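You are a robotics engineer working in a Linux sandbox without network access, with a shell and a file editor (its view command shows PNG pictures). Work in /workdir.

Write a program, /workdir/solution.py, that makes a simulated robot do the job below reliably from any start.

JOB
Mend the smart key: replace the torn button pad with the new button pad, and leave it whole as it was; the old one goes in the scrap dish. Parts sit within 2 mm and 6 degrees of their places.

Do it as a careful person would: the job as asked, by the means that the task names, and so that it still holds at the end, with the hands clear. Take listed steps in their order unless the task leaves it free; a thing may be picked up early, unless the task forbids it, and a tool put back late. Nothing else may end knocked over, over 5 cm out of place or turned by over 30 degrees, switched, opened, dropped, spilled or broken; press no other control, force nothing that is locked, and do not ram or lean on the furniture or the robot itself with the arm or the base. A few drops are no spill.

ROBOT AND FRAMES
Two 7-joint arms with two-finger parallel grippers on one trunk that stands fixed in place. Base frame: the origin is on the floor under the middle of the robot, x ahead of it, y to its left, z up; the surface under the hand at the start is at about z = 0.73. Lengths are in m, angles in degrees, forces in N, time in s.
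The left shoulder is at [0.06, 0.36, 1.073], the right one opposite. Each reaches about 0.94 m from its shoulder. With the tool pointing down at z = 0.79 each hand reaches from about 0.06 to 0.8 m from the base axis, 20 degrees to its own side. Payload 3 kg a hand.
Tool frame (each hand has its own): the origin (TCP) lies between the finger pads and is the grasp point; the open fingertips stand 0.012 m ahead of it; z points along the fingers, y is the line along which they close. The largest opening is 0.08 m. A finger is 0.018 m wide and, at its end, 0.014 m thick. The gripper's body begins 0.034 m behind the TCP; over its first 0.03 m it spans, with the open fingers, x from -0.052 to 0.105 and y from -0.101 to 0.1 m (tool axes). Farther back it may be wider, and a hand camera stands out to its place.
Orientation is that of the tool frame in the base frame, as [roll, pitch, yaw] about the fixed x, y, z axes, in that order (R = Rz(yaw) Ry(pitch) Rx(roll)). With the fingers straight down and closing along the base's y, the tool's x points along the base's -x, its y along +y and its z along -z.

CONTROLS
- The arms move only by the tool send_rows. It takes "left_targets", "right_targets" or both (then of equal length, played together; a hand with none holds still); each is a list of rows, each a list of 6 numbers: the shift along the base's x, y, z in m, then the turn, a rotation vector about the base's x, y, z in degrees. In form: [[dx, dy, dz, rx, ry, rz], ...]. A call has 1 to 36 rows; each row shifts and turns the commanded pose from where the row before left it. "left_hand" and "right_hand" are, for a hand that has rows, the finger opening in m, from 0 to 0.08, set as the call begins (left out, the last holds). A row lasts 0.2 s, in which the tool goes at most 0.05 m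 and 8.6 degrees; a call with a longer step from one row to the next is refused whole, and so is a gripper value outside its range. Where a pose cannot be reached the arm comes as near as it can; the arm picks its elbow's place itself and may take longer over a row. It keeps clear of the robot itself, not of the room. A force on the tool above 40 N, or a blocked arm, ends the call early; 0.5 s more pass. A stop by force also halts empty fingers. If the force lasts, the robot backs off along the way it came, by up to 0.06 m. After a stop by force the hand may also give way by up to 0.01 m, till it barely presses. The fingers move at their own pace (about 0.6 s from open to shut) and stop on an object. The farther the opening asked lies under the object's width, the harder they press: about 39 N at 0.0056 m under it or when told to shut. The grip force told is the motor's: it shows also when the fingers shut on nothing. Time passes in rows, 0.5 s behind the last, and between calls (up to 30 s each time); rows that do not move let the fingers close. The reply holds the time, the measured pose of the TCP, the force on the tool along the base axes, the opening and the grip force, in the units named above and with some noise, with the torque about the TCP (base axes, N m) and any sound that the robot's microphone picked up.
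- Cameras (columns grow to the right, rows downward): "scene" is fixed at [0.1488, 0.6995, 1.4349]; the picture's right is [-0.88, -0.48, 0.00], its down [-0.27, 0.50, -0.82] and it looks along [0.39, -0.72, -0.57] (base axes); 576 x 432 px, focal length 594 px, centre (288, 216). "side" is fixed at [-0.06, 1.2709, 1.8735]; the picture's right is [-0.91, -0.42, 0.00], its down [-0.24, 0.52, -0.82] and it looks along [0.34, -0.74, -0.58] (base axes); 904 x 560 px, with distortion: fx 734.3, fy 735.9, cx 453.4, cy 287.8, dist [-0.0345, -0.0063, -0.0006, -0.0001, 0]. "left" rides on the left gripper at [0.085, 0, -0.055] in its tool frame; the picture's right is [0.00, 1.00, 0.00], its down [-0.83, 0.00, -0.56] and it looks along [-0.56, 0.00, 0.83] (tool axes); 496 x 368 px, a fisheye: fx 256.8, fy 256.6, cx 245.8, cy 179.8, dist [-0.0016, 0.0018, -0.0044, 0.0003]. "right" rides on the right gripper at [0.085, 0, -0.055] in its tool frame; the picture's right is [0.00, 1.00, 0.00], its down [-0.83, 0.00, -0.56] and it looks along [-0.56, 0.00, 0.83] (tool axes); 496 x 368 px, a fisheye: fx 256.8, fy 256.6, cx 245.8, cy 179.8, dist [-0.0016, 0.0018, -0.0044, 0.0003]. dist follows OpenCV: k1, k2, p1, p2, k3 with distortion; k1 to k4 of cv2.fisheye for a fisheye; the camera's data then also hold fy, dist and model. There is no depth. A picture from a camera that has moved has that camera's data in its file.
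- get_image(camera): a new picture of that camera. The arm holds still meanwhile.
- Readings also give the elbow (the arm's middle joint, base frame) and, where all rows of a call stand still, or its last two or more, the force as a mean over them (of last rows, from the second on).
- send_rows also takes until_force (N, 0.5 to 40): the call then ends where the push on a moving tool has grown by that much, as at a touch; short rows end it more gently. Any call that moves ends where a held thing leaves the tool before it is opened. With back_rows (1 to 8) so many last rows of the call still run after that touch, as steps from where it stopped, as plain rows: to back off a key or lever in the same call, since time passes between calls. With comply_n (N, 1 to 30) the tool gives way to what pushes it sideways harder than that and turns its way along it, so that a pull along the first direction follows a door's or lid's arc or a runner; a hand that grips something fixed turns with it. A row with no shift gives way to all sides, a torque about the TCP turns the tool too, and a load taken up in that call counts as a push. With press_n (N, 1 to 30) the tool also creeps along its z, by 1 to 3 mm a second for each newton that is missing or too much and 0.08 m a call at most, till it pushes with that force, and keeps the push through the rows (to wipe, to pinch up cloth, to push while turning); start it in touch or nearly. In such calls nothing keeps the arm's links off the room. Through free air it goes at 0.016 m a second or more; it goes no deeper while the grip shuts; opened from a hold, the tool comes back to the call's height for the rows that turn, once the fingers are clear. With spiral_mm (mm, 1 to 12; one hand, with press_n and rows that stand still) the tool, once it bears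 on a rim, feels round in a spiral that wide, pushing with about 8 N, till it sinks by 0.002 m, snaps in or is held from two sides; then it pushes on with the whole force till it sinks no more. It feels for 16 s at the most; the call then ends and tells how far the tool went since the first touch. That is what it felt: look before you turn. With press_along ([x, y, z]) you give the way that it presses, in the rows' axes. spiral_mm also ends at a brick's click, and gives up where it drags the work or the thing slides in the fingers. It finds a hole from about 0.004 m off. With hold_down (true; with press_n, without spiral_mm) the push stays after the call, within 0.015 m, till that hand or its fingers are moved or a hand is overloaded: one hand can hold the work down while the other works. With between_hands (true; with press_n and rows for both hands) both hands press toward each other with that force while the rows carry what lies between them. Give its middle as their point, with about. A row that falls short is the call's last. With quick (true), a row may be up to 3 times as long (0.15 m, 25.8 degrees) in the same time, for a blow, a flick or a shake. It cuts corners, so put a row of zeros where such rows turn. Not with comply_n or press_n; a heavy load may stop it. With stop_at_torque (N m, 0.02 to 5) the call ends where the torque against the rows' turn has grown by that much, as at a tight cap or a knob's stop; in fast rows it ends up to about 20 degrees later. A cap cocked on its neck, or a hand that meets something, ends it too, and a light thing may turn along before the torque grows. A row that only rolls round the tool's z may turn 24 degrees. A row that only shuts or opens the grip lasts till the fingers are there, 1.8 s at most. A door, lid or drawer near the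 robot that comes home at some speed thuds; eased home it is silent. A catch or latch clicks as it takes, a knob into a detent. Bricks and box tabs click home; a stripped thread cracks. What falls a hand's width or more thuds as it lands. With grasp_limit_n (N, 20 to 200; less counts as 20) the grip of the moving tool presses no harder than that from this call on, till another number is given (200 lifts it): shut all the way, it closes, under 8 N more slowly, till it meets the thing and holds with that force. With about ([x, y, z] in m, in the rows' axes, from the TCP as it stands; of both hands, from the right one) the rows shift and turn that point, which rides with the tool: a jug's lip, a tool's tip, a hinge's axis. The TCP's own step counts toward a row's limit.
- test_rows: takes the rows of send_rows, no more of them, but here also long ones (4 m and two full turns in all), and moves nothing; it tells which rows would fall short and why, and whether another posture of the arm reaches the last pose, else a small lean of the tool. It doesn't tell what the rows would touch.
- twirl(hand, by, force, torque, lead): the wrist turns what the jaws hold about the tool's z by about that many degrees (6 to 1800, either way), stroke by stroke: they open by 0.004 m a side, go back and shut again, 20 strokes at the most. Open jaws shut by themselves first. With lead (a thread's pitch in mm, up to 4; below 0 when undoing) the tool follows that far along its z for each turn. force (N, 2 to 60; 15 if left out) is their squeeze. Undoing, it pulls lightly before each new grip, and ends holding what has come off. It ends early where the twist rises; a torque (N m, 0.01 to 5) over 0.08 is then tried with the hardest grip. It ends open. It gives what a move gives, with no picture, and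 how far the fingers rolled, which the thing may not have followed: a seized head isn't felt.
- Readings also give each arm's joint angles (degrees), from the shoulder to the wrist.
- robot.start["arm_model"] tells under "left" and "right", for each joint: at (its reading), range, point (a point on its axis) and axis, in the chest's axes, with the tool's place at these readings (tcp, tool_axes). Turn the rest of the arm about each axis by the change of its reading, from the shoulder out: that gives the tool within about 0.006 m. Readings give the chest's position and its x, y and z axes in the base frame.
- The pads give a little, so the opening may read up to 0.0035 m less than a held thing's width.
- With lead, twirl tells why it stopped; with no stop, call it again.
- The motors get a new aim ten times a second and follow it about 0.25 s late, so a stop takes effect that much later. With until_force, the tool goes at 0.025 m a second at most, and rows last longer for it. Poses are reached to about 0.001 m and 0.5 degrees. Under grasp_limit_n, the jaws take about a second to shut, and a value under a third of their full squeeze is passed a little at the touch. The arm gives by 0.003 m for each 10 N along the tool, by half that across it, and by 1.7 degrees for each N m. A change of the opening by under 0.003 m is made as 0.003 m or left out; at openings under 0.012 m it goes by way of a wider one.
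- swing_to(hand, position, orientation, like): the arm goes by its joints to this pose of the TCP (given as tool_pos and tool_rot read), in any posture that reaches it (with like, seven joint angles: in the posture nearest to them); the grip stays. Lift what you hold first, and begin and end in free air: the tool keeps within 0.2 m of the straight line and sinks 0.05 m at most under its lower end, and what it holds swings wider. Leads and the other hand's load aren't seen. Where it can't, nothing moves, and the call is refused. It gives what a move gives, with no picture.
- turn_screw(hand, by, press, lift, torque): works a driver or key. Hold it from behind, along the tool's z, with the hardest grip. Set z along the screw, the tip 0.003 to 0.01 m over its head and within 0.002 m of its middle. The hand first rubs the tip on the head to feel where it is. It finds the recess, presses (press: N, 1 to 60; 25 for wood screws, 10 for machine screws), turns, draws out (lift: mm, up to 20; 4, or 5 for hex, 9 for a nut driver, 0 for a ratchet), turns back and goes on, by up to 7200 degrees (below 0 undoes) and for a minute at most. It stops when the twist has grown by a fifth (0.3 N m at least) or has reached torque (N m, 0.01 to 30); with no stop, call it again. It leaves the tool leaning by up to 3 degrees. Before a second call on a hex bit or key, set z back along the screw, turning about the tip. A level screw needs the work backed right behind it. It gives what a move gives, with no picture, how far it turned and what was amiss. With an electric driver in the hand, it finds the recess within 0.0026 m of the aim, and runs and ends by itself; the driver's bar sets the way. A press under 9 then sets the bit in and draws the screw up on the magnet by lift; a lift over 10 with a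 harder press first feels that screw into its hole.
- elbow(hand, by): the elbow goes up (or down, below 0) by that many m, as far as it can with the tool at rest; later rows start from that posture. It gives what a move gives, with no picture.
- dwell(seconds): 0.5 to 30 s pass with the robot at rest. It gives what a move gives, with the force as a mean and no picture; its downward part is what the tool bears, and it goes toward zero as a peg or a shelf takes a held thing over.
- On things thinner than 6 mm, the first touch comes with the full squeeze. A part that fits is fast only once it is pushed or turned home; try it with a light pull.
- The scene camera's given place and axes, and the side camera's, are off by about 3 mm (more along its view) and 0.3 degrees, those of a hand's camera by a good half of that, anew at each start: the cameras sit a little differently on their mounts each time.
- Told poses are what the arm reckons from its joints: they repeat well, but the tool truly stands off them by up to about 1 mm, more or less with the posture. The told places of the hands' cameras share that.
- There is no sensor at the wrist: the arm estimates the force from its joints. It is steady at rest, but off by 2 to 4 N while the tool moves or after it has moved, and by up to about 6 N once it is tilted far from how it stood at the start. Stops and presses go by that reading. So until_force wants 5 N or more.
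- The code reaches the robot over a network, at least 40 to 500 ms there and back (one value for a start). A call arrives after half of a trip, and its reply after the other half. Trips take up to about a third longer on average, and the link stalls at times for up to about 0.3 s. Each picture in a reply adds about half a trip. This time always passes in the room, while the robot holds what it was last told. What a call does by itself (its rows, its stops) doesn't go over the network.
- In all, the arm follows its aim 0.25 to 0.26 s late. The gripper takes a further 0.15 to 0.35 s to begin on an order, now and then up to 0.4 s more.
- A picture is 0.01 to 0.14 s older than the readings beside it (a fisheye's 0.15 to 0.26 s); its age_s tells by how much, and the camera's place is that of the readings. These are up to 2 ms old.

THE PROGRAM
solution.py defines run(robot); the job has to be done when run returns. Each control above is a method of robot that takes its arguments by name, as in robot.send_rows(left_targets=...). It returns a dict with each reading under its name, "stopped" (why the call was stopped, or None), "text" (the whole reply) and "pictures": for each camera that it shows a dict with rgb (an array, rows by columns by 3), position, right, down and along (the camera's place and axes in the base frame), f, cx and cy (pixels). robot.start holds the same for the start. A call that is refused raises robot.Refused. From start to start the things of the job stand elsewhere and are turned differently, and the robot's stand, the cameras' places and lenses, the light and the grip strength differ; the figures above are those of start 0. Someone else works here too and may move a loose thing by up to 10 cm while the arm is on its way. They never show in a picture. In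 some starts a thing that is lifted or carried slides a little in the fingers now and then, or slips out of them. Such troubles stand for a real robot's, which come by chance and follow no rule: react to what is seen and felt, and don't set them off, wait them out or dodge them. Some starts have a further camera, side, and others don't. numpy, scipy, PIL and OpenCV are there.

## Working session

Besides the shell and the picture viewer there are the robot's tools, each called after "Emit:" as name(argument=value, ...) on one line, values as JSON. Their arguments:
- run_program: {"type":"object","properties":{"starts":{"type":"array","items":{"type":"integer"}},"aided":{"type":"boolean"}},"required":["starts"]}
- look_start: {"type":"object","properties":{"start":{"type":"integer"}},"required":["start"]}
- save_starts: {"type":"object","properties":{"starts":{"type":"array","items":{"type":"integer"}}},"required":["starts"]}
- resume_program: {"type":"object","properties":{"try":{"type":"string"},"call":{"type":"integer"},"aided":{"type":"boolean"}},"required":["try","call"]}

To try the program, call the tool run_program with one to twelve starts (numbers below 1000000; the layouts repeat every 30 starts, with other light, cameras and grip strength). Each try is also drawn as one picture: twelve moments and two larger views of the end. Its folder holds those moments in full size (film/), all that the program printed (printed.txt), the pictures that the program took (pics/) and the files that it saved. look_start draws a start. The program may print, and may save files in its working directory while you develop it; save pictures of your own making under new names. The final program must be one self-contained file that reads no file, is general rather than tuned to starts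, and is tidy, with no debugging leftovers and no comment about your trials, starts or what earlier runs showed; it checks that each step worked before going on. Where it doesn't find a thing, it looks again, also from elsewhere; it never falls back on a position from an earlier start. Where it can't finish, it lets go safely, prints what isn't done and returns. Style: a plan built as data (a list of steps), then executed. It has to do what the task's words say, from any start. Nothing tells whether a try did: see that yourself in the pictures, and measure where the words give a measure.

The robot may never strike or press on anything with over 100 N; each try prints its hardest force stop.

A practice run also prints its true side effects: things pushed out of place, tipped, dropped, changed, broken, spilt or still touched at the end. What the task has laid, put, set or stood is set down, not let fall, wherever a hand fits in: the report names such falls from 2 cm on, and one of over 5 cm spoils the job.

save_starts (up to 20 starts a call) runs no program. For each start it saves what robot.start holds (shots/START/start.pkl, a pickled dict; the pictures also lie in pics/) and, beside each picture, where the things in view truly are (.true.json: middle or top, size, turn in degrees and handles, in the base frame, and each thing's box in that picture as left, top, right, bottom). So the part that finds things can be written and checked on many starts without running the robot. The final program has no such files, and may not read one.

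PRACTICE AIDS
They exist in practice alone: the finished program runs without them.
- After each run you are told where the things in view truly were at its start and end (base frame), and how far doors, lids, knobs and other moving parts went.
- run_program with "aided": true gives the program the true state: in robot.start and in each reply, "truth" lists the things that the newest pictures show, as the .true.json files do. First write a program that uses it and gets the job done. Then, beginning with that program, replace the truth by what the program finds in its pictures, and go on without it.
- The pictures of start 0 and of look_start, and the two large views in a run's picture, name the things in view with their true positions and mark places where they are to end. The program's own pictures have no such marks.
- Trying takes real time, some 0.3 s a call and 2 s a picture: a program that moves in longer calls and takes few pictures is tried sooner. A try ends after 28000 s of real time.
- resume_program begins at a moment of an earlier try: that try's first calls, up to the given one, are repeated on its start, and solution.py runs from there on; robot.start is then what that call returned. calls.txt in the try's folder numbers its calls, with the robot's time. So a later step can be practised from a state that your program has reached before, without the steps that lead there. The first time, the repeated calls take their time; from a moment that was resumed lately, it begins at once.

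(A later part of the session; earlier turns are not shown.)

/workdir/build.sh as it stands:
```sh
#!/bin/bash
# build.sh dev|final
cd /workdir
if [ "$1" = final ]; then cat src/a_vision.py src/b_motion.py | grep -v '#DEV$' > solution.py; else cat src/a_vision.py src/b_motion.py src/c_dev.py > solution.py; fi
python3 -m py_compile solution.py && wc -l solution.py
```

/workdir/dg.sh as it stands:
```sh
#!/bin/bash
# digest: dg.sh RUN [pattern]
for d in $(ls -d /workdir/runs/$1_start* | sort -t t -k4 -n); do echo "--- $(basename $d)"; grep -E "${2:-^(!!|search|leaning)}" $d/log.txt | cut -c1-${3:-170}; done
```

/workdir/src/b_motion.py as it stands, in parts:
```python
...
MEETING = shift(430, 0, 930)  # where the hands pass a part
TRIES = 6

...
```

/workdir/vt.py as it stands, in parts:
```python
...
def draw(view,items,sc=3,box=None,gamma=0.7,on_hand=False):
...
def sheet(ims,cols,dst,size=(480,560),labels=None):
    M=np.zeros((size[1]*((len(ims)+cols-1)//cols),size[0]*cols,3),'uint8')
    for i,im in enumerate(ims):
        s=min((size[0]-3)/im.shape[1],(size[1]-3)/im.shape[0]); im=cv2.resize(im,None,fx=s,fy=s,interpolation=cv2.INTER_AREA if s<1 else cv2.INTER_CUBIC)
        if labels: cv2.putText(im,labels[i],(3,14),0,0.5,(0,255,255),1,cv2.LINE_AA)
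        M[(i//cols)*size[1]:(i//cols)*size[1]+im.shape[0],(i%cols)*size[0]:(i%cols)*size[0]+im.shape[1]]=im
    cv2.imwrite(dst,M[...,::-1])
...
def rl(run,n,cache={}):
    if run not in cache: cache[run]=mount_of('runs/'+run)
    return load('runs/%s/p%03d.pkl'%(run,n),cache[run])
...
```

```bash
cd /workdir; ./dg.sh 030 '^(!!|handover|(stance|search|leaning).*(down|edge))' 130; for s in 3 6; do grep -hE "^   #.*pad\[[^]]*, (1[0-9][0-9]|[6-9][0-9])\]" runs/030_start$s/log.txt | cut -c1-110; done
```

```text
--- 030_start1
!! INJECT torn pad out [70.0, 0.0, 13.0]
!! injected
stance [462.1, 61.7, 732.2, 84.1, -0.5, 0.2]@0.39 face down
leaning [463.9, 71.7, 719.4, 80.9, -0.2, 30.9]@0.54 face down
!! stopped in row 5 (right hand): the held thing left the tool; the commanded pose is now the measured one
stance [382.4, 61.5, 727.3, 68.7, -0.2, 0.1]@0.59 face down
!! stopped in row 9 (right hand): the held thing left the tool; the commanded pose is now the measured one
stance [460.7, -8.8, 735.0, 90.5, 0.3, 0.3]@0.50 face down
--- 030_start2
!! INJECT torn pad out [66.0, -0.0, 13.0]
!! injected
stance [613.7, 62.3, 731.7, 88.5, -1.0, 1.7]@0.44 face down
leaning [613.4, 79.9, 714.6, 86.7, -3.2, 33.5]@0.65 face down
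!! INJECT new pad in [74.0, -0.0, 13.0]
!! injected
stance [621.5, 62.6, 732.3, 85.8, 0.5, 0.1]@0.48 face down
!! stopped in row 3 (right hand): the held thing left the tool; the commanded pose is now the measured one
--- 030_start3
!! INJECT torn pad out [56.0, 0.0, 13.0]
!! injected
search torn pad [463.7, 188.6, 735.9, -90.8, -1.2, 1.9]@0.87 face down
stance [464.3, 188.9, 736.0, 91.0, 0.8, -3.2]@0.98 face down
stance [464.5, 188.7, 735.9, 91.1, 0.4, -3.7]@0.98 face down
handover 54.30 [0.01, 0.19, -0.89, -0.19, -0.02, 0.03] [4.5, 0.3, -1.0] [-2.8, -0.4, 1.9]
!! INJECT new pad in [75.0, 1.0, 13.0]
!! injected
leaning [460.9, 164.1, 744.2, 87.3, -2.1, 44.5]@0.66 face down
--- 030_start5
!! INJECT torn pad out [70.0, 1.0, 13.0]
!! injected
stance [456.5, 112.9, 734.0, 93.6, -0.5, 0.7]@0.39 face down
leaning [463.3, 119.1, 736.6, 96.0, -11.1, 46.5]@0.61 face down
stance [461.4, 122.3, 731.6, 98.3, -9.6, 45.0]@0.63 face down
!! INJECT new pad in [69.0, 0.0, 13.0]
!! injected
stance [461.2, 108.6, 735.6, 91.5, -0.0, -0.2]@0.25 face down
--- 030_start6
!! INJECT torn pad out [58.0, -0.0, 13.0]
!! injected
search torn pad [560.7, 46.7, 735.0, -81.3, -1.3, 0.3]@0.92 face down
stance [560.2, 47.1, 736.3, 98.5, 0.6, 0.6]@0.97 face down
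stance [560.4, 46.9, 736.4, 98.5, 0.3, 0.7]@0.98 face down
handover 54.60 [0.23, -0.03, -0.31, -0.12, 0.13, -0.06] [1.1, -2.6, 1.8] [0.4, -1.2, -3.0]
!! INJECT new pad in [55.0, -0.0, 14.0]
!! injected
search new pad [564.7, 38.5, 735.7, -90.5, -2.0, 1.6]@0.97 face down
stance [564.8, 38.4, 736.0, 90.4, 1.1, -3.7]@0.97 face down
handover 55.10 [-0.09, -0.44, 0.25, 0.11, 0.13, 0.11] [-2.1, -3.4, 1.8] [3.8, 0.7, -2.7]
   #138 pic right t241 torn pad[465, 189, 735, 91, 176]
   #138 pic right t246 torn pad[560, 47, 735, 99, 180]
   #242 pic right t478 new pad[564, 38, 735, 90, 176]
```

```bash
cd /workdir && sed -i 's/^TRIES = 6/TRIES = 8/' src/b_motion.py && ./build.sh dev && cp src/a_vision.py old_a_vision_v5.py && cp src/b_motion.py old_b_motion_v5.py
```

```text
1176 solution.py
```

Emit:
run_program(starts=[37,38,39,40,41,42,43,44,45,46,47,48], aided=true)

```text
start 37: the program ran to its end; ended at 394 s after 259 calls; force stops 0; side effects: none; picture: runs/031_start37/film.png
truly, at the start (base frame, m): new button pad middle [0.516, 0.013, 0.747], turned -80.0 degrees; smart key cover middle [0.615, 0.04, 0.763], turned -90.0 degrees; scrap top [0.74, 0.022, 0.734], turned -76.0 degrees; pad rest middle [0.516, 0.013, 0.738], turned -80.0 degrees; smart key shell middle [0.615, 0.047, 0.757], turned -90.0 degrees; scrap dish middle [0.74, 0.022, 0.74], turned -76.0 degrees; polishing cloth middle [0.657, 0.403, 0.755], its own corners [[0.614, 0.378, 0.748], [0.668, 0.305, 0.733], [0.71, 0.402, 0.733], [0.594, 0.516, 0.733]], 22% lying open; open plastic bag middle [0.95, -0.145, 0.789]
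truly, at the end (base frame, m): new button pad middle [0.615, 0.04, 0.755], turned -90.0 degrees; smart key cover middle [0.615, 0.041, 0.763], turned -90.0 degrees; torn button pad middle [0.74, 0.021, 0.737], turned -166.0 degrees; scrap top [0.74, 0.023, 0.734], turned -76.0 degrees; smart key shell middle [0.615, 0.047, 0.757], turned -90.0 degrees; pad rest middle [0.516, 0.013, 0.738], turned -80.0 degrees; scrap dish middle [0.74, 0.023, 0.74], turned -76.0 degrees; care kit case middle [0.6, 0.695, 0.744], turned -90.0 degrees; smart key leaflet middle [0.958, 0.148, 0.863], turned -92.0 degrees; polishing cloth middle [0.657, 0.403, 0.755], its own corners [[0.614, 0.378, 0.748], [0.668, 0.305, 0.733], [0.71, 0.402, 0.733], [0.594, 0.516, 0.733]], 22% lying open; open plastic bag middle [0.95, -0.145, 0.789]
The key is mended.

start 38: the program ran to its end; ended at 523 s after 268 calls; force stops 0; side effects: none; picture: runs/031_start38/film.png
truly, at the start (base frame, m): new button pad middle [0.381, 0.076, 0.747], turned -52.0 degrees; smart key cover middle [0.515, 0.09, 0.763], turned -90.0 degrees; scrap top [0.609, 0.094, 0.734], turned -72.0 degrees; open plastic bag middle [0.85, -0.095, 0.789]; small plastic bag middle [0.858, -0.201, 0.744]; small plastic bag middle [0.863, -0.285, 0.744]; polishing cloth middle [0.557, 0.453, 0.755], its own corners [[0.513, 0.428, 0.748], [0.568, 0.355, 0.733], [0.61, 0.452, 0.733], [0.494, 0.566, 0.733]], 22% lying open; scrap dish middle [0.609, 0.094, 0.74], turned -72.0 degrees; smart key shell middle [0.515, 0.097, 0.757], turned -90.0 degrees; pad rest middle [0.381, 0.076, 0.738], turned -52.0 degrees; yellow screwdriver middle [0.845, -0.407, 0.75], turned 92.0 degrees; blue screwdriver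 middle [0.886, -0.405, 0.749], turned 98.0 degrees
truly, at the end (base frame, m): new button pad middle [0.516, 0.09, 0.755], turned -90.0 degrees; smart key cover middle [0.516, 0.09, 0.763], turned -90.0 degrees; torn button pad middle [0.608, 0.095, 0.737], turned -162.0 degrees; scrap top [0.609, 0.094, 0.734], turned -72.0 degrees; smart key shell middle [0.516, 0.096, 0.757], turned -90.0 degrees; scrap dish middle [0.609, 0.094, 0.74], turned -72.0 degrees; pad rest middle [0.381, 0.075, 0.738], turned -52.0 degrees; polishing cloth middle [0.557, 0.453, 0.755], its own corners [[0.513, 0.428, 0.748], [0.568, 0.355, 0.733], [0.61, 0.452, 0.733], [0.494, 0.566, 0.733]], 22% lying open; smart key leaflet middle [0.851, 0.211, 0.863], turned -91.0 degrees; care kit case middle [0.5, 0.745, 0.744], turned -90.0 degrees; open plastic bag middle [0.85, -0.095, 0.789]
The key is mended.

start 39: the program ran to its end; ended at 435 s after 302 calls; force stops 0; side effects: none; picture: runs/031_start39/film.png
truly, at the start (base frame, m): new button pad middle [0.396, -0.091, 0.747], turned -107.0 degrees; smart key cover middle [0.515, -0.11, 0.763], turned -90.0 degrees; scrap top [0.614, -0.13, 0.734], turned -95.0 degrees; polishing cloth middle [0.557, 0.253, 0.755], its own corners [[0.514, 0.228, 0.748], [0.568, 0.155, 0.733], [0.61, 0.252, 0.733], [0.494, 0.366, 0.733]], 22% lying open; smart key shell middle [0.515, -0.103, 0.757], turned -90.0 degrees; smart key leaflet middle [0.846, 0.028, 0.863], turned -95.0 degrees; pad rest middle [0.396, -0.091, 0.738], turned -107.0 degrees; scrap dish middle [0.614, -0.13, 0.74], turned -95.0 degrees; open plastic bag middle [0.85, -0.295, 0.789]
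truly, at the end (base frame, m): new button pad middle [0.515, -0.111, 0.755], turned -90.0 degrees; smart key cover middle [0.515, -0.11, 0.763], turned -90.0 degrees; torn button pad middle [0.613, -0.129, 0.737], turned 175.0 degrees; scrap top [0.614, -0.13, 0.734], turned -95.0 degrees; smart key shell middle [0.515, -0.104, 0.757], turned -89.0 degrees; scrap dish middle [0.614, -0.13, 0.74], turned -95.0 degrees; pad rest middle [0.397, -0.091, 0.738], turned -107.0 degrees; care kit case middle [0.5, 0.545, 0.744], turned -90.0 degrees; smart key leaflet middle [0.846, 0.028, 0.863], turned -95.0 degrees; polishing cloth middle [0.557, 0.253, 0.755], its own corners [[0.514, 0.228, 0.748], [0.568, 0.155, 0.733], [0.61, 0.252, 0.733], [0.494, 0.366, 0.733]], 22% lying open; open plastic bag middle [0.85, -0.295, 0.789]
lay the board and the carrier with its cell on the mat: the stack does not lie flat in its place
The key is mended.

start 40: the program ran to its end; ended at 589 s after 315 calls; force stops 0; side effects: none; picture: runs/031_start40/film.png
truly, at the start (base frame, m): new button pad middle [0.33, -0.104, 0.747], turned -55.0 degrees; smart key cover middle [0.465, -0.06, 0.763], turned -90.0 degrees; scrap top [0.554, -0.085, 0.734], turned -81.0 degrees; polishing cloth middle [0.507, 0.303, 0.755], its own corners [[0.464, 0.278, 0.748], [0.518, 0.205, 0.733], [0.56, 0.301, 0.733], [0.444, 0.416, 0.733]], 22% lying open; open plastic bag middle [0.8, -0.245, 0.789]; smart key leaflet middle [0.804, 0.06, 0.863], turned -88.0 degrees; scrap dish middle [0.554, -0.085, 0.74], turned -81.0 degrees; smart key shell middle [0.465, -0.053, 0.757], turned -90.0 degrees; small plastic bag middle [0.808, -0.352, 0.744]; small plastic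 bag middle [0.813, -0.435, 0.744]; pad rest middle [0.33, -0.104, 0.738], turned -55.0 degrees; yellow screwdriver middle [0.795, -0.558, 0.75], turned 92.0 degrees
truly, at the end (base frame, m): new button pad middle [0.33, -0.104, 0.747], turned -55.0 degrees; smart key cover middle [0.468, -0.097, 0.767], turned -80.0 degrees; scrap top [0.554, -0.085, 0.734], turned -81.0 degrees; smart key shell middle [0.466, -0.091, 0.761], turned -80.0 degrees; scrap dish middle [0.554, -0.085, 0.74], turned -81.0 degrees; pad rest middle [0.33, -0.104, 0.738], turned -55.0 degrees; care kit case middle [0.45, 0.595, 0.744], turned -90.0 degrees; polishing cloth middle [0.507, 0.303, 0.755], its own corners [[0.464, 0.278, 0.748], [0.518, 0.205, 0.733], [0.56, 0.301, 0.733], [0.444, 0.416, 0.733]], 22% lying open; smart key leaflet middle [0.804, 0.06, 0.863], turned -88.0 degrees; open plastic bag middle [0.8, -0.245, 0.789]
pull the cover off: the cover does not come off
pull the cover off: the cover does not come off
pull the cover off: the cover does not come off
pull the cover off: the cover does not come off
pull the cover off: the cover does not come off
pull the cover off: the fingers have not caught the loop
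pull the cover off: the fingers have not caught the loop
pull the cover off: the left hand does not get where it should
Not done: pull the cover off; lay the cover on the mat; see how the cell's carrier sits; lay the board and the carrier with its cell on the mat; see how the torn pad sits; put the torn pad in the scrap dish; see that the shell is empty; seat the new pad; seat the board and the carrier; seat the cover; press the cover home; take the hand away

start 41: the program ran to its end; ended at 595 s after 309 calls; force stops 0; side effects: none; picture: runs/031_start41/film.png
truly, at the start (base frame, m): new button pad middle [0.465, -0.032, 0.747], turned -115.0 degrees; smart key cover middle [0.565, -0.01, 0.763], turned -90.0 degrees; scrap top [0.71, -0.002, 0.734], turned -71.0 degrees; polishing cloth middle [0.607, 0.353, 0.755], its own corners [[0.564, 0.328, 0.748], [0.618, 0.255, 0.733], [0.66, 0.352, 0.733], [0.544, 0.466, 0.733]], 22% lying open; smart key leaflet middle [0.909, 0.171, 0.863], turned -92.0 degrees; smart key shell middle [0.565, -0.003, 0.757], turned -90.0 degrees; scrap dish middle [0.71, -0.002, 0.74], turned -71.0 degrees; pad rest middle [0.465, -0.032, 0.738], turned -115.0 degrees; open plastic bag middle [0.9, -0.195, 0.789]
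truly, at the end (base frame, m): new button pad middle [0.565, -0.01, 0.755], turned -90.0 degrees; smart key cover middle [0.565, -0.01, 0.763], turned -90.0 degrees; torn button pad middle [0.711, -0.002, 0.737], turned -161.0 degrees; scrap top [0.711, -0.002, 0.734], turned -71.0 degrees; smart key shell middle [0.565, -0.004, 0.757], turned -90.0 degrees; pad rest middle [0.465, -0.032, 0.738], turned -115.0 degrees; scrap dish middle [0.711, -0.002, 0.74], turned -71.0 degrees; care kit case middle [0.55, 0.645, 0.744], turned -90.0 degrees; polishing cloth middle [0.607, 0.353, 0.755], its own corners [[0.564, 0.328, 0.748], [0.618, 0.255, 0.733], [0.66, 0.352, 0.733], [0.544, 0.466, 0.733]], 22% lying open; smart key leaflet middle [0.909, 0.171, 0.863], turned -92.0 degrees; open plastic bag middle [0.9, -0.195, 0.789]
lay the cover on the mat: stopped in row 12 (right hand): the held thing left the tool; the commanded pose is now the measured one
The key is mended.

start 42: the program ran to its end; ended at 398 s after 261 calls; force stops 0; side effects: none; picture: runs/031_start42/film.png
truly, at the start (base frame, m): new button pad middle [0.452, -0.019, 0.747], turned -78.0 degrees; smart key cover middle [0.515, -0.06, 0.763], turned -90.0 degrees; scrap top [0.642, -0.067, 0.734], turned -62.0 degrees; polishing cloth middle [0.557, 0.303, 0.755], its own corners [[0.514, 0.278, 0.748], [0.568, 0.205, 0.733], [0.61, 0.301, 0.733], [0.494, 0.416, 0.733]], 22% lying open; smart key shell middle [0.515, -0.053, 0.757], turned -90.0 degrees; smart key leaflet middle [0.855, 0.076, 0.863], turned -91.0 degrees; open plastic bag middle [0.85, -0.245, 0.789]; scrap dish middle [0.642, -0.067, 0.74], turned -62.0 degrees; pad rest middle [0.452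, -0.019, 0.738], turned -78.0 degrees; small plastic bag middle [0.858, -0.352, 0.744]; small plastic bag middle [0.863, -0.435, 0.744]
truly, at the end (base frame, m): new button pad middle [0.515, -0.06, 0.755], turned -89.0 degrees; smart key cover middle [0.515, -0.061, 0.763], turned -89.0 degrees; torn button pad middle [0.641, -0.065, 0.737], turned -119.0 degrees; scrap top [0.642, -0.067, 0.734], turned -62.0 degrees; smart key shell middle [0.515, -0.054, 0.757], turned -89.0 degrees; pad rest middle [0.451, -0.019, 0.738], turned -78.0 degrees; scrap dish middle [0.642, -0.067, 0.74], turned -62.0 degrees; care kit case middle [0.5, 0.595, 0.744], turned -90.0 degrees; smart key leaflet middle [0.855, 0.076, 0.863], turned -91.0 degrees; polishing cloth middle [0.557, 0.303, 0.755], its own corners [[0.514, 0.278, 0.748], [0.568, 0.205, 0.733], [0.61, 0.301, 0.733], [0.494, 0.416, 0.733]], 22% lying open; open plastic bag middle [0.85, -0.245, 0.789]
put the torn pad in the scrap dish: stopped in row 6 (right hand): the held thing left the tool; the commanded pose is now the measured one
The key is mended.

start 43: the program ran to its end; ended at 435 s after 265 calls; force stops 0; side effects: none; picture: runs/031_start43/film.png
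truly, at the start (base frame, m): new button pad middle [0.54, -0.095, 0.747], turned -54.0 degrees; smart key cover middle [0.615, -0.06, 0.763], turned -90.0 degrees; scrap top [0.713, -0.057, 0.734], turned -73.0 degrees; polishing cloth middle [0.657, 0.303, 0.755], its own corners [[0.614, 0.278, 0.748], [0.668, 0.205, 0.733], [0.71, 0.302, 0.733], [0.594, 0.416, 0.733]], 22% lying open; smart key shell middle [0.615, -0.053, 0.757], turned -90.0 degrees; pad rest middle [0.54, -0.095, 0.738], turned -54.0 degrees; scrap dish middle [0.713, -0.057, 0.74], turned -73.0 degrees; smart key leaflet middle [0.953, 0.086, 0.863], turned -90.0 degrees; care kit case middle [0.6, 0.595, 0.744], turned -90.0 degrees
truly, at the end (base frame, m): new button pad middle [0.615, -0.06, 0.755], turned -89.0 degrees; smart key cover middle [0.615, -0.06, 0.763], turned -89.0 degrees; torn button pad middle [0.714, -0.057, 0.737], turned -163.0 degrees; scrap top [0.714, -0.057, 0.734], turned -73.0 degrees; smart key shell middle [0.615, -0.054, 0.757], turned -90.0 degrees; scrap dish middle [0.714, -0.057, 0.74], turned -73.0 degrees; pad rest middle [0.539, -0.096, 0.738], turned -55.0 degrees; care kit case middle [0.6, 0.595, 0.744], turned -90.0 degrees; smart key leaflet middle [0.953, 0.086, 0.863], turned -90.0 degrees; polishing cloth middle [0.657, 0.303, 0.755], its own corners [[0.614, 0.278, 0.748], [0.668, 0.205, 0.733], [0.71, 0.302, 0.733], [0.594, 0.416, 0.733]], 22% lying open; open plastic bag middle [0.95, -0.245, 0.789]
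The key is mended.

start 44: the program ran to its end; ended at 421 s after 251 calls; force stops 0; side effects: none; picture: runs/031_start44/film.png
truly, at the start (base frame, m): new button pad middle [0.362, -0.079, 0.747], turned -89.0 degrees; smart key cover middle [0.465, -0.06, 0.763], turned -90.0 degrees; scrap top [0.575, -0.086, 0.734], turned -87.0 degrees; smart key leaflet middle [0.808, 0.07, 0.863], turned -92.0 degrees; polishing cloth middle [0.507, 0.303, 0.755], its own corners [[0.464, 0.278, 0.748], [0.518, 0.205, 0.733], [0.56, 0.302, 0.733], [0.444, 0.416, 0.733]], 22% lying open; smart key shell middle [0.465, -0.053, 0.757], turned -90.0 degrees; scrap dish middle [0.575, -0.086, 0.74], turned -87.0 degrees; pad rest middle [0.362, -0.079, 0.738], turned -89.0 degrees; open plastic bag middle [0.8, -0.245, 0.789]
truly, at the end (base frame, m): new button pad middle [0.465, -0.06, 0.755], turned -91.0 degrees; smart key cover middle [0.464, -0.061, 0.763], turned -90.0 degrees; torn button pad middle [0.574, -0.086, 0.737], turned -99.0 degrees; scrap top [0.575, -0.086, 0.734], turned -87.0 degrees; smart key shell middle [0.465, -0.054, 0.757], turned -90.0 degrees; pad rest middle [0.362, -0.079, 0.738], turned -89.0 degrees; scrap dish middle [0.575, -0.086, 0.74], turned -87.0 degrees; care kit case middle [0.45, 0.595, 0.744], turned -90.0 degrees; polishing cloth middle [0.507, 0.303, 0.755], its own corners [[0.464, 0.278, 0.748], [0.518, 0.205, 0.733], [0.56, 0.302, 0.733], [0.444, 0.416, 0.733]], 22% lying open; smart key leaflet middle [0.808, 0.07, 0.863], turned -92.0 degrees; open plastic bag middle [0.8, -0.245, 0.789]
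put the torn pad in the scrap dish: stopped in row 3 (right hand): the held thing left the tool; the commanded pose is now the measured one
The key is mended.

start 45: the program ran to its end; ended at 401 s after 267 calls; force stops 0; side effects: none; picture: runs/031_start45/film.png
truly, at the start (base frame, m): new button pad middle [0.414, -0.096, 0.747], turned -112.0 degrees; smart key cover middle [0.565, -0.06, 0.763], turned -90.0 degrees; scrap top [0.676, -0.125, 0.734], turned 71.0 degrees; polishing cloth middle [0.607, 0.303, 0.755], its own corners [[0.564, 0.278, 0.748], [0.618, 0.205, 0.733], [0.66, 0.302, 0.733], [0.544, 0.416, 0.733]], 22% lying open; smart key shell middle [0.565, -0.053, 0.757], turned -90.0 degrees; pad rest middle [0.414, -0.096, 0.738], turned -112.0 degrees; scrap dish middle [0.676, -0.125, 0.74], turned 71.0 degrees
truly, at the end (base frame, m): new button pad middle [0.564, -0.06, 0.755], turned -90.0 degrees; smart key cover middle [0.564, -0.06, 0.763], turned -90.0 degrees; torn button pad middle [0.676, -0.125, 0.737], turned 161.0 degrees; scrap top [0.676, -0.125, 0.734], turned 71.0 degrees; smart key shell middle [0.564, -0.054, 0.757], turned -90.0 degrees; scrap dish middle [0.676, -0.125, 0.74], turned 71.0 degrees; pad rest middle [0.414, -0.096, 0.738], turned -112.0 degrees; care kit case middle [0.55, 0.595, 0.744], turned -90.0 degrees; smart key leaflet middle [0.899, 0.048, 0.863], turned -90.0 degrees; polishing cloth middle [0.607, 0.303, 0.755], its own corners [[0.564, 0.278, 0.748], [0.618, 0.205, 0.733], [0.66, 0.302, 0.733], [0.544, 0.416, 0.733]], 22% lying open; open plastic bag middle [0.9, -0.245, 0.789]
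The key is mended.

start 46: the program ran to its end; ended at 400 s after 261 calls; force stops 0; side effects: none; picture: runs/031_start46/film.png
truly, at the start (base frame, m): new button pad middle [0.453, 0.067, 0.747], turned -110.0 degrees; smart key cover middle [0.565, 0.04, 0.763], turned -90.0 degrees; scrap top [0.725, 0.05, 0.734], turned -78.0 degrees; polishing cloth middle [0.607, 0.403, 0.755], its own corners [[0.564, 0.378, 0.748], [0.618, 0.305, 0.733], [0.66, 0.402, 0.733], [0.544, 0.516, 0.733]], 22% lying open; smart key shell middle [0.565, 0.047, 0.757], turned -90.0 degrees; pad rest middle [0.453, 0.067, 0.738], turned -110.0 degrees; open plastic bag middle [0.9, -0.145, 0.789]; small plastic bag middle [0.908, -0.251, 0.744]; smart key leaflet middle [0.892, 0.156, 0.863], turned -90.0 degrees; scrap dish middle [0.725, 0.05, 0.74], turned -78.0 degrees; small plastic bag middle [0.913, -0.335, 0.744]
truly, at the end (base frame, m): new button pad middle [0.565, 0.04, 0.755], turned -89.0 degrees; smart key cover middle [0.565, 0.04, 0.763], turned -89.0 degrees; torn button pad middle [0.726, 0.051, 0.737], turned -168.0 degrees; scrap top [0.726, 0.05, 0.734], turned -78.0 degrees; smart key shell middle [0.565, 0.046, 0.757], turned -89.0 degrees; pad rest middle [0.452, 0.067, 0.738], turned -109.0 degrees; scrap dish middle [0.726, 0.05, 0.74], turned -78.0 degrees; care kit case middle [0.55, 0.695, 0.744], turned -90.0 degrees; smart key leaflet middle [0.892, 0.156, 0.863], turned -90.0 degrees; polishing cloth middle [0.607, 0.403, 0.755], its own corners [[0.564, 0.378, 0.748], [0.618, 0.305, 0.733], [0.66, 0.402, 0.733], [0.544, 0.516, 0.733]], 22% lying open; open plastic bag middle [0.9, -0.145, 0.789]
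The key is mended.

start 47: the program ran to its end; ended at 430 s after 255 calls; force stops 0; side effects: none; picture: runs/031_start47/film.png
truly, at the start (base frame, m): new button pad middle [0.313, -0.009, 0.747], turned -57.0 degrees; smart key cover middle [0.465, -0.01, 0.763], turned -90.0 degrees; scrap top [0.6, 0.017, 0.734], turned 144.0 degrees; open plastic bag middle [0.8, -0.195, 0.789]; small plastic bag middle [0.808, -0.302, 0.744]; polishing cloth middle [0.507, 0.353, 0.755], its own corners [[0.464, 0.328, 0.748], [0.518, 0.255, 0.733], [0.56, 0.352, 0.733], [0.444, 0.466, 0.733]], 22% lying open; smart key leaflet middle [0.803, 0.097, 0.863], turned -89.0 degrees; small plastic bag middle [0.813, -0.385, 0.744]; scrap dish middle [0.6, 0.017, 0.74], turned 144.0 degrees; smart key shell middle [0.465, -0.003, 0.757], turned -90.0 degrees; yellow screwdriver middle [0.795, -0.507, 0.75], turned 92.0 degrees; work board middle [0.938, -0.372, 0.736], turned 89.0 degrees; bag of spare parts middle [1.001, -0.222, 0.772]; blue screwdriver middle [0.836, -0.505, 0.749], turned 98.0 degrees
truly, at the end (base frame, m): new button pad middle [0.465, -0.011, 0.755], turned -91.0 degrees; smart key cover middle [0.465, -0.011, 0.763], turned -91.0 degrees; torn button pad middle [0.598, 0.018, 0.737], turned 144.0 degrees; scrap top [0.6, 0.017, 0.734], turned 144.0 degrees; smart key shell middle [0.465, -0.004, 0.757], turned -90.0 degrees; scrap dish middle [0.6, 0.017, 0.74], turned 144.0 degrees; pad rest middle [0.313, -0.009, 0.738], turned -57.0 degrees; care kit case middle [0.45, 0.645, 0.744], turned -90.0 degrees; polishing cloth middle [0.507, 0.353, 0.755], its own corners [[0.464, 0.328, 0.748], [0.518, 0.255,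 0.733], [0.56, 0.352, 0.733], [0.444, 0.466, 0.733]], 22% lying open; smart key leaflet middle [0.803, 0.097, 0.863], turned -89.0 degrees; open plastic bag middle [0.8, -0.195, 0.789]
The key is mended.

start 48: the program ran to its end; ended at 420 s after 258 calls; force stops 0; side effects: none; picture: runs/031_start48/film.png
truly, at the start (base frame, m): new button pad middle [0.47, -0.031, 0.747], turned -77.0 degrees; smart key cover middle [0.565, -0.06, 0.763], turned -90.0 degrees; scrap top [0.707, -0.069, 0.734], turned -127.0 degrees; polishing cloth middle [0.607, 0.303, 0.755], its own corners [[0.564, 0.278, 0.748], [0.618, 0.205, 0.733], [0.66, 0.301, 0.733], [0.544, 0.416, 0.733]], 22% lying open; smart key shell middle [0.565, -0.053, 0.757], turned -90.0 degrees; pad rest middle [0.47, -0.031, 0.738], turned -77.0 degrees; scrap dish middle [0.707, -0.069, 0.74], turned -127.0 degrees; smart key leaflet middle [0.898, 0.13, 0.863], turned -92.0 degrees
truly, at the end (base frame, m): new button pad middle [0.565, -0.061, 0.755], turned -91.0 degrees; smart key cover middle [0.565, -0.061, 0.763], turned -91.0 degrees; torn button pad middle [0.707, -0.069, 0.737], turned 144.0 degrees; scrap top [0.708, -0.069, 0.734], turned -127.0 degrees; smart key shell middle [0.565, -0.054, 0.757], turned -91.0 degrees; pad rest middle [0.47, -0.031, 0.738], turned -76.0 degrees; scrap dish middle [0.708, -0.069, 0.74], turned -127.0 degrees; care kit case middle [0.55, 0.595, 0.744], turned -90.0 degrees; polishing cloth middle [0.607, 0.303, 0.755], its own corners [[0.564, 0.278, 0.748], [0.618, 0.205, 0.733], [0.66, 0.301, 0.733], [0.544, 0.416, 0.733]], 22% lying open; smart key leaflet middle [0.898, 0.13, 0.863], turned -92.0 degrees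; open plastic bag middle [0.9, -0.245, 0.789]
The key is mended.
```

```bash
cd /workdir && sed -n '/== pull the cover/,$p' runs/031_start40/log.txt | head -75 | cut -c1-150
```

```text
== pull the cover off
      #13 r n8 [462.2, -9.1, 1020.1] F [-0.40 -0.20 0.80] g 60.0/0  
      #14 r n14 [400.5, -40.2, 1019.6] F [-0.30 0.30 0.50] g 80.0/0  
   #15 pic right t28
spot [329.6, 96.6, 731.3, 89.8, 0.0, 0.0]
      #16 r n14 [465.4, -10.6, 1019.9] F [-1.40 0.70 0.50] g 60.0/0  
      #17 r n8 [465.2, -10.2, 804.7] F [0.70 -0.10 1.00] g 60.0/0  
      #18 r n1 [465.1, -9.9, 804.8] F [0.60 0.10 1.00] g 60.0/0  
   #19 pic right t35
close key [465.1, -60.0, 770.1, 89.7, 0.1, -0.1]@0.98
      #20 r n2 [465.2, -9.5, 807.5] F [0.10 -0.70 0.70] g 60.0/0  
      #21 r n5 [465.8, -60.1, 808.0] F [0.80 -0.20 0.30] g 52.0/0  
      #22 r n4 [464.3, -59.9, 771.8] F [0.80 -0.40 -0.10] g 52.0/0  
      #23 r n2 [465.1, -60.0, 773.2] F [0.80 -0.50 -0.30] g 52.0/0  
      #24 r n2 [465.1, -60.0, 772.1] F [1.40 -0.90 -0.30] g 52.0/0  
      #25 r n2 [465.1, -60.1, 772.1] F [1.50 -0.80 -0.10] g 52.0/0  
      #26 l n15 [465.9, 67.4, 1019.9] F [0.00 0.10 -0.40] g 36.0/0  
      #27 l n5 [466.2, 67.6, 910.6] F [-0.40 -1.70 0.30] g 36.0/0  
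      #28 l n4 [465.4, 24.4, 818.9] F [0.00 -1.70 0.10] g 36.0/0  
      #29 l n6 [465.5, 5.5, 773.6] F [-0.40 -1.30 -0.20] g 36.0/0  
      #30 l n6 [465.6, -1.9, 763.9] F [-0.30 -0.50 0.80] g 36.0/0  
      #31 l n2 [465.5, -1.9, 764.1] F [0.10 -0.20 0.40] g 36.0/0  
      #32 l n2 [465.0, -1.0, 764.5] F [0.20 -0.10 0.60] g 36.0/0  
      #33 l n2 [465.0, -1.0, 764.4] F [0.30 -0.20 0.50] g 36.0/0  
      #34 l n2 [465.5, -1.6, 764.4] F [-0.20 -0.30 0.20] g 36.0/0  
      #35 l n8 [465.9, -1.2, 764.3] F [1.10 -0.60 1.20] g 24.8/26  
      #36 l n4 [466.0, -1.9, 764.2] F [-0.40 6.80 8.40] g 24.8/26  
      #37 r n8 [465.4, -59.6, 773.6] F [1.90 -0.60 3.40] g 41.7/26  
      #38 r n4 [465.4, -59.6, 773.7] F [2.20 -1.20 -3.10] g 41.7/26  
pull 0.40 [1.1, -1.3, -3.3] [-1.0, 7.0, 7.9] True
      #39 l n4 [466.3, -2.2, 764.0] F [-3.80 11.50 9.90] g 24.9/26  
      #40 r n4 [465.5, -59.6, 773.9] F [2.90 -2.30 -9.90] g 41.7/26  
pull 0.60 [1.8, -2.4, -10.1] [-3.7, 11.8, 10.0] True
      #41 l n4 [466.3, -2.2, 764.0] F [-3.10 12.90 12.40] g 24.9/26  
      #42 r n4 [465.5, -59.3, 775.3] F [2.60 -2.50 -12.70] g 41.7/26  
pull 2.00 [1.5, -2.6, -12.9] [-3.4, 12.8, 12.5] True
      #43 l n4 [466.2, -2.4, 763.9] F [-6.20 17.60 15.80] g 24.9/26  
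      #44 r n4 [465.8, -60.2, 780.1] F [2.20 -4.70 -6.80] g 41.7/26  
pull 6.80 [1.1, -4.8, -7.0] [-4.3, 13.0, 15.4] True
      #45 r n4 [465.8, -60.5, 779.6] F [2.00 2.20 0.10] g 41.7/26  
      #46 r n7 [465.7, -60.7, 778.9] F [-0.30 0.70 0.20] g 41.7/26 TOUCH 
      #47 l n5 [466.5, -5.2, 764.1] F [-0.30 -0.80 0.00] g 36.2/0  
      #48 l n6 [465.1, 25.3, 819.2] F [0.40 -1.00 -1.40] g 36.2/0  
      #49 l n4 [466.1, 66.9, 910.2] F [-0.20 -0.70 0.10] g 36.2/0  
      #50 l n5 [466.1, 66.7, 1019.8] F [0.10 -0.40 -1.60] g 36.2/0  
      #51 l n15 [399.6, 521.0, 1020.0] F [0.10 -1.50 -1.30] g 80.0/0  
!! the cover does not come off
      #52 r n5 [465.9, -61.2, 779.1] F [0.60 0.50 -0.10] g 46.6/0  
      #53 r n3 [466.1, -60.9, 794.3] F [-0.20 1.00 -0.10] g 46.6/0  
      #54 r n8 [465.8, -61.5, 1019.6] F [0.00 -0.70 0.10] g 46.6/0  
      #55 r n15 [399.6, -40.1, 1019.6] F [0.50 -0.40 0.60] g 79.6/0  
   #56 pic right t104 cover[465, -63, 766, -91, 3] shell[465, -57, 760, -91, 3]
spot [327.9, 96.7, 731.1, 89.7, 0.0, 0.0]
      #57 r n14 [466.2, -10.3, 1019.8] F [-1.70 0.00 0.50] g 59.7/0  
      #58 r n8 [465.2, -10.5, 804.5] F [-0.40 0.00 0.60] g 59.7/0  
      #59 r n1 [465.1, -10.4, 804.7] F [-0.40 0.10 0.60] g 59.7/0  
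   #60 pic right t111
close key [465.3, -61.3, 774.1, 89.1, -0.0, 2.7]@0.94
      #61 r n2 [465.1, -10.7, 811.7] F [-0.60 0.20 0.50] g 59.7/0  
      #62 r n5 [466.1, -61.0, 811.5] F [-0.50 0.50 -0.80] g 51.7/0  
      #63 r n4 [464.9, -61.0, 776.8] F [-0.10 0.80 0.60] g 51.7/0  
      #64 r n2 [465.0, -61.4, 776.7] F [-0.50 0.20 0.30] g 51.7/0  
      #65 r n2 [465.0, -61.5, 776.7] F [-0.40 0.00 0.50] g 51.7/0  
      #66 r n2 [466.1, -60.5, 776.8] F [-0.20 -0.20 0.50] g 51.7/0  
      #67 r n2 [465.0, -61.5, 776.8] F [0.00 -0.30 0.50] g 51.7/0  
      #68 l n15 [467.2, 64.5, 1019.9] F [0.20 0.00 -0.10] g 35.5/0  
      #69 l n5 [468.0, 67.2, 914.3] F [0.60 -0.90 -0.70] g 35.5/0  
      #70 l n4 [466.7, 22.9, 823.5] F [-1.40 -1.80 0.20] g 35.5/0  
      #71 l n6 [465.6, 4.1, 777.4] F [0.40 -0.10 0.60] g 35.5/0  
      #72 l n2 [467.1, 4.1, 777.5] F [-0.20 -1.00 1.10] g 35.5/0  
      #73 l n2 [466.1, 3.7, 778.5] F [-0.10 -0.60 1.00] g 35.5/0  
      #74 l n7 [466.5, -1.9, 767.9] F [1.10 -0.70 -0.90] g 35.5/0  
      #75 l n2 [466.3, -3.5, 767.9] F [0.80 -0.70 -0.30] g 35.5/0  
      #76 l n2 [465.7, -2.7, 768.1] F [0.10 -0.80 0.60] g 35.5/0  
      #77 l n2 [466.3, -2.8, 768.0] F [0.50 -1.00 -0.20] g 35.5/0  
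```

```bash
cd /workdir && for d in runs/02[789]_start* runs/03[01]_start*; do echo -n "${d:5}: "; grep "^pull" $d/log.txt | head -7 | python3 -c "
import sys,re,json
o=[]
for l in sys.stdin:
    a=re.findall(r'\[[^\]]*\]',l); f=json.loads(a[0]); o.append('%s/%.0f'%(l.split()[1][:-1],-f[2]))
print(' '.join(o))"; done | cut -c1-100
```

```text
027_start11: 2.3/0
027_start12: 2.4/-0
027_start13: 0.4/6 4.1/-1
027_start14: 2.0/-1
027_start15: 0.3/6 3.7/-1
027_start16: 0.3/6 3.4/0
027_start17: 1.8/1
027_start18: 2.1/1
027_start19: 2.3/2
027_start20: 0.2/2 3.6/0
028_start21: 0.2/3 3.4/1
028_start22: 0.1/7 3.9/2
028_start23: 0.5/6 3.9/1
028_start24: 0.4/6 3.3/0
028_start25: 0.3/7 3.7/0
028_start26: 0.3/6 3.3/-1
028_start27: 0.2/6 3.8/1
028_start28: 0.3/5 3.7/1
028_start29: 0.3/6 4.5/1
029_start0: 2.0/1
029_start24: 2.4/0
029_start26: 0.2/5 4.3/2
029_start27: 0.1/3 4.2/-0
029_start4: 0.1/6 3.4/0
030_start1: 0.2/6 3.8/-0
030_start2: 0.3/6 3.9/-1
030_start3: -0.2/5 3.2/0
030_start5: 0.2/6 3.6/1
030_start6: 1.9/-0
031_start37: 1.6/0
031_start38: 0.1/6 4.2/0
031_start39: 2.1/-0
031_start40: 0.4/3 0.6/10 2.0/13 6.8/7 0.3/3 1.5/6 3.0/7
031_start41: 2.0/1
031_start42: 0.3/6 4.8/0
031_start43: 0.3/6 4.4/0
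031_start44: 0.3/6 3.7/-1
031_start45: 0.3/6 3.9/0
031_start46: 0.0/4 4.5/-0
031_start47: 2.0/-1
031_start48: 1.6/0
```

```bash
cd /workdir && cat src/x_pull.py; head -30 runs/031_start40/calls.txt | cut -c1-100 | tail -14; cat > /tmp/v.py <<'EOF'
exec(open('/workdir/vt.py').read())
ims=[draw(rl('031_start40',19),[],sc=2)]
import glob
print(sorted(os.listdir('runs/031_start40/film')))
f=sorted(glob.glob('runs/031_start40/film/*'))
ims.append(draw(rl('031_start40',60),[],sc=2))
sheet(ims,2,'/tmp/s.png',size=(800,600))
EOF
python3 /tmp/v.py
```

```text
def pull_exp(self, PUSH=15, HIGH=4, TILT=25, AHEAD=0):
    work, aide = self.work, self.aide
    key = level(self.locate(KEY))
    self.shell = key @ shift(z=-PARTS["cover"].seat)
    grasp = key @ shift(AHEAD, 0, HIGH) @ turn(y=-TILT) @ DOWN
    pinch = key @ shift(58.5, 0, -6) @ turn(y=35) @ turn(z=180) @ DOWN
    approach = shift(z=20) @ pinch @ shift(z=-50)
    work.travel(shift(z=35) @ grasp, self.clear, opening=PARTS["cover"].opening)
    work.settle(grasp, within=0.4)
    aide.travel(shift(z=60) @ key @ shift(40) @ inv(key) @ approach, 0, opening=36)
    aide.move(approach)
    aide.settle(pinch @ shift(z=-12), within=0.6)
    aide.feel(pinch, force=8, pace=2)
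    aide.settle(pinch, within=0.4)
    aide.grip(0)
    f0 = aide.force.copy()
    way = -key[:3, 0] + (0, 0, -0.4)
    for _ in range(8):
        aide.send([np.r_[way, 0, 0, 0], STILL, STILL])
        push = (aide.force - f0) @ key[:3, 0]
        log("X push", push, aide.force - f0, apply(inv(key), aide.pose[:3, 3]))
        if push > PUSH: break
    work.heard = ""
    self.close_on("cover", key)
    start, w0 = work.pose[2, 3], work.force.copy()
    log("X grip", work.gap, work.readings["right_grip_force"], work.heard)
    for k in range(16):
        work.send([(0, 0, 1, 0, 0, 0), STILL, STILL])
        log("X pull", k + 1, work.pose[2, 3] - start, work.force - w0, aide.force - f0, apply(inv(key), aide.pose[:3, 3]), work.heard)
        if work.heard: break
    work.send([(0, 0, 3, 0, 0, 0)] * 3 + [STILL])
    log("X end", work.pose[2, 3] - start, work.force - w0, work.heard)
    work.look()
PLAN = PLAN[:2] + [("exp", pull_exp)]
17 34.4 s send_rows
18 35.4 s send_rows
19 35.7 s get_image
20 37.2 s send_rows
21 39.0 s send_rows
22 40.6 s send_rows
23 41.8 s send_rows
24 43.0 s send_rows
25 44.2 s send_rows
26 48.0 s send_rows
27 49.8 s send_rows
28 51.4 s send_rows
29 53.4 s send_rows
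30 55.5 s send_rows
['00_0s.png', '01_24s.png', '02_59s.png', '03_85s.png', '04_110s.png', '05_157s.png', '06_196s.png', '07_273s.png', '08_341s.png', '09_423s.png', '10_583s.png', '11_589s.png']
```

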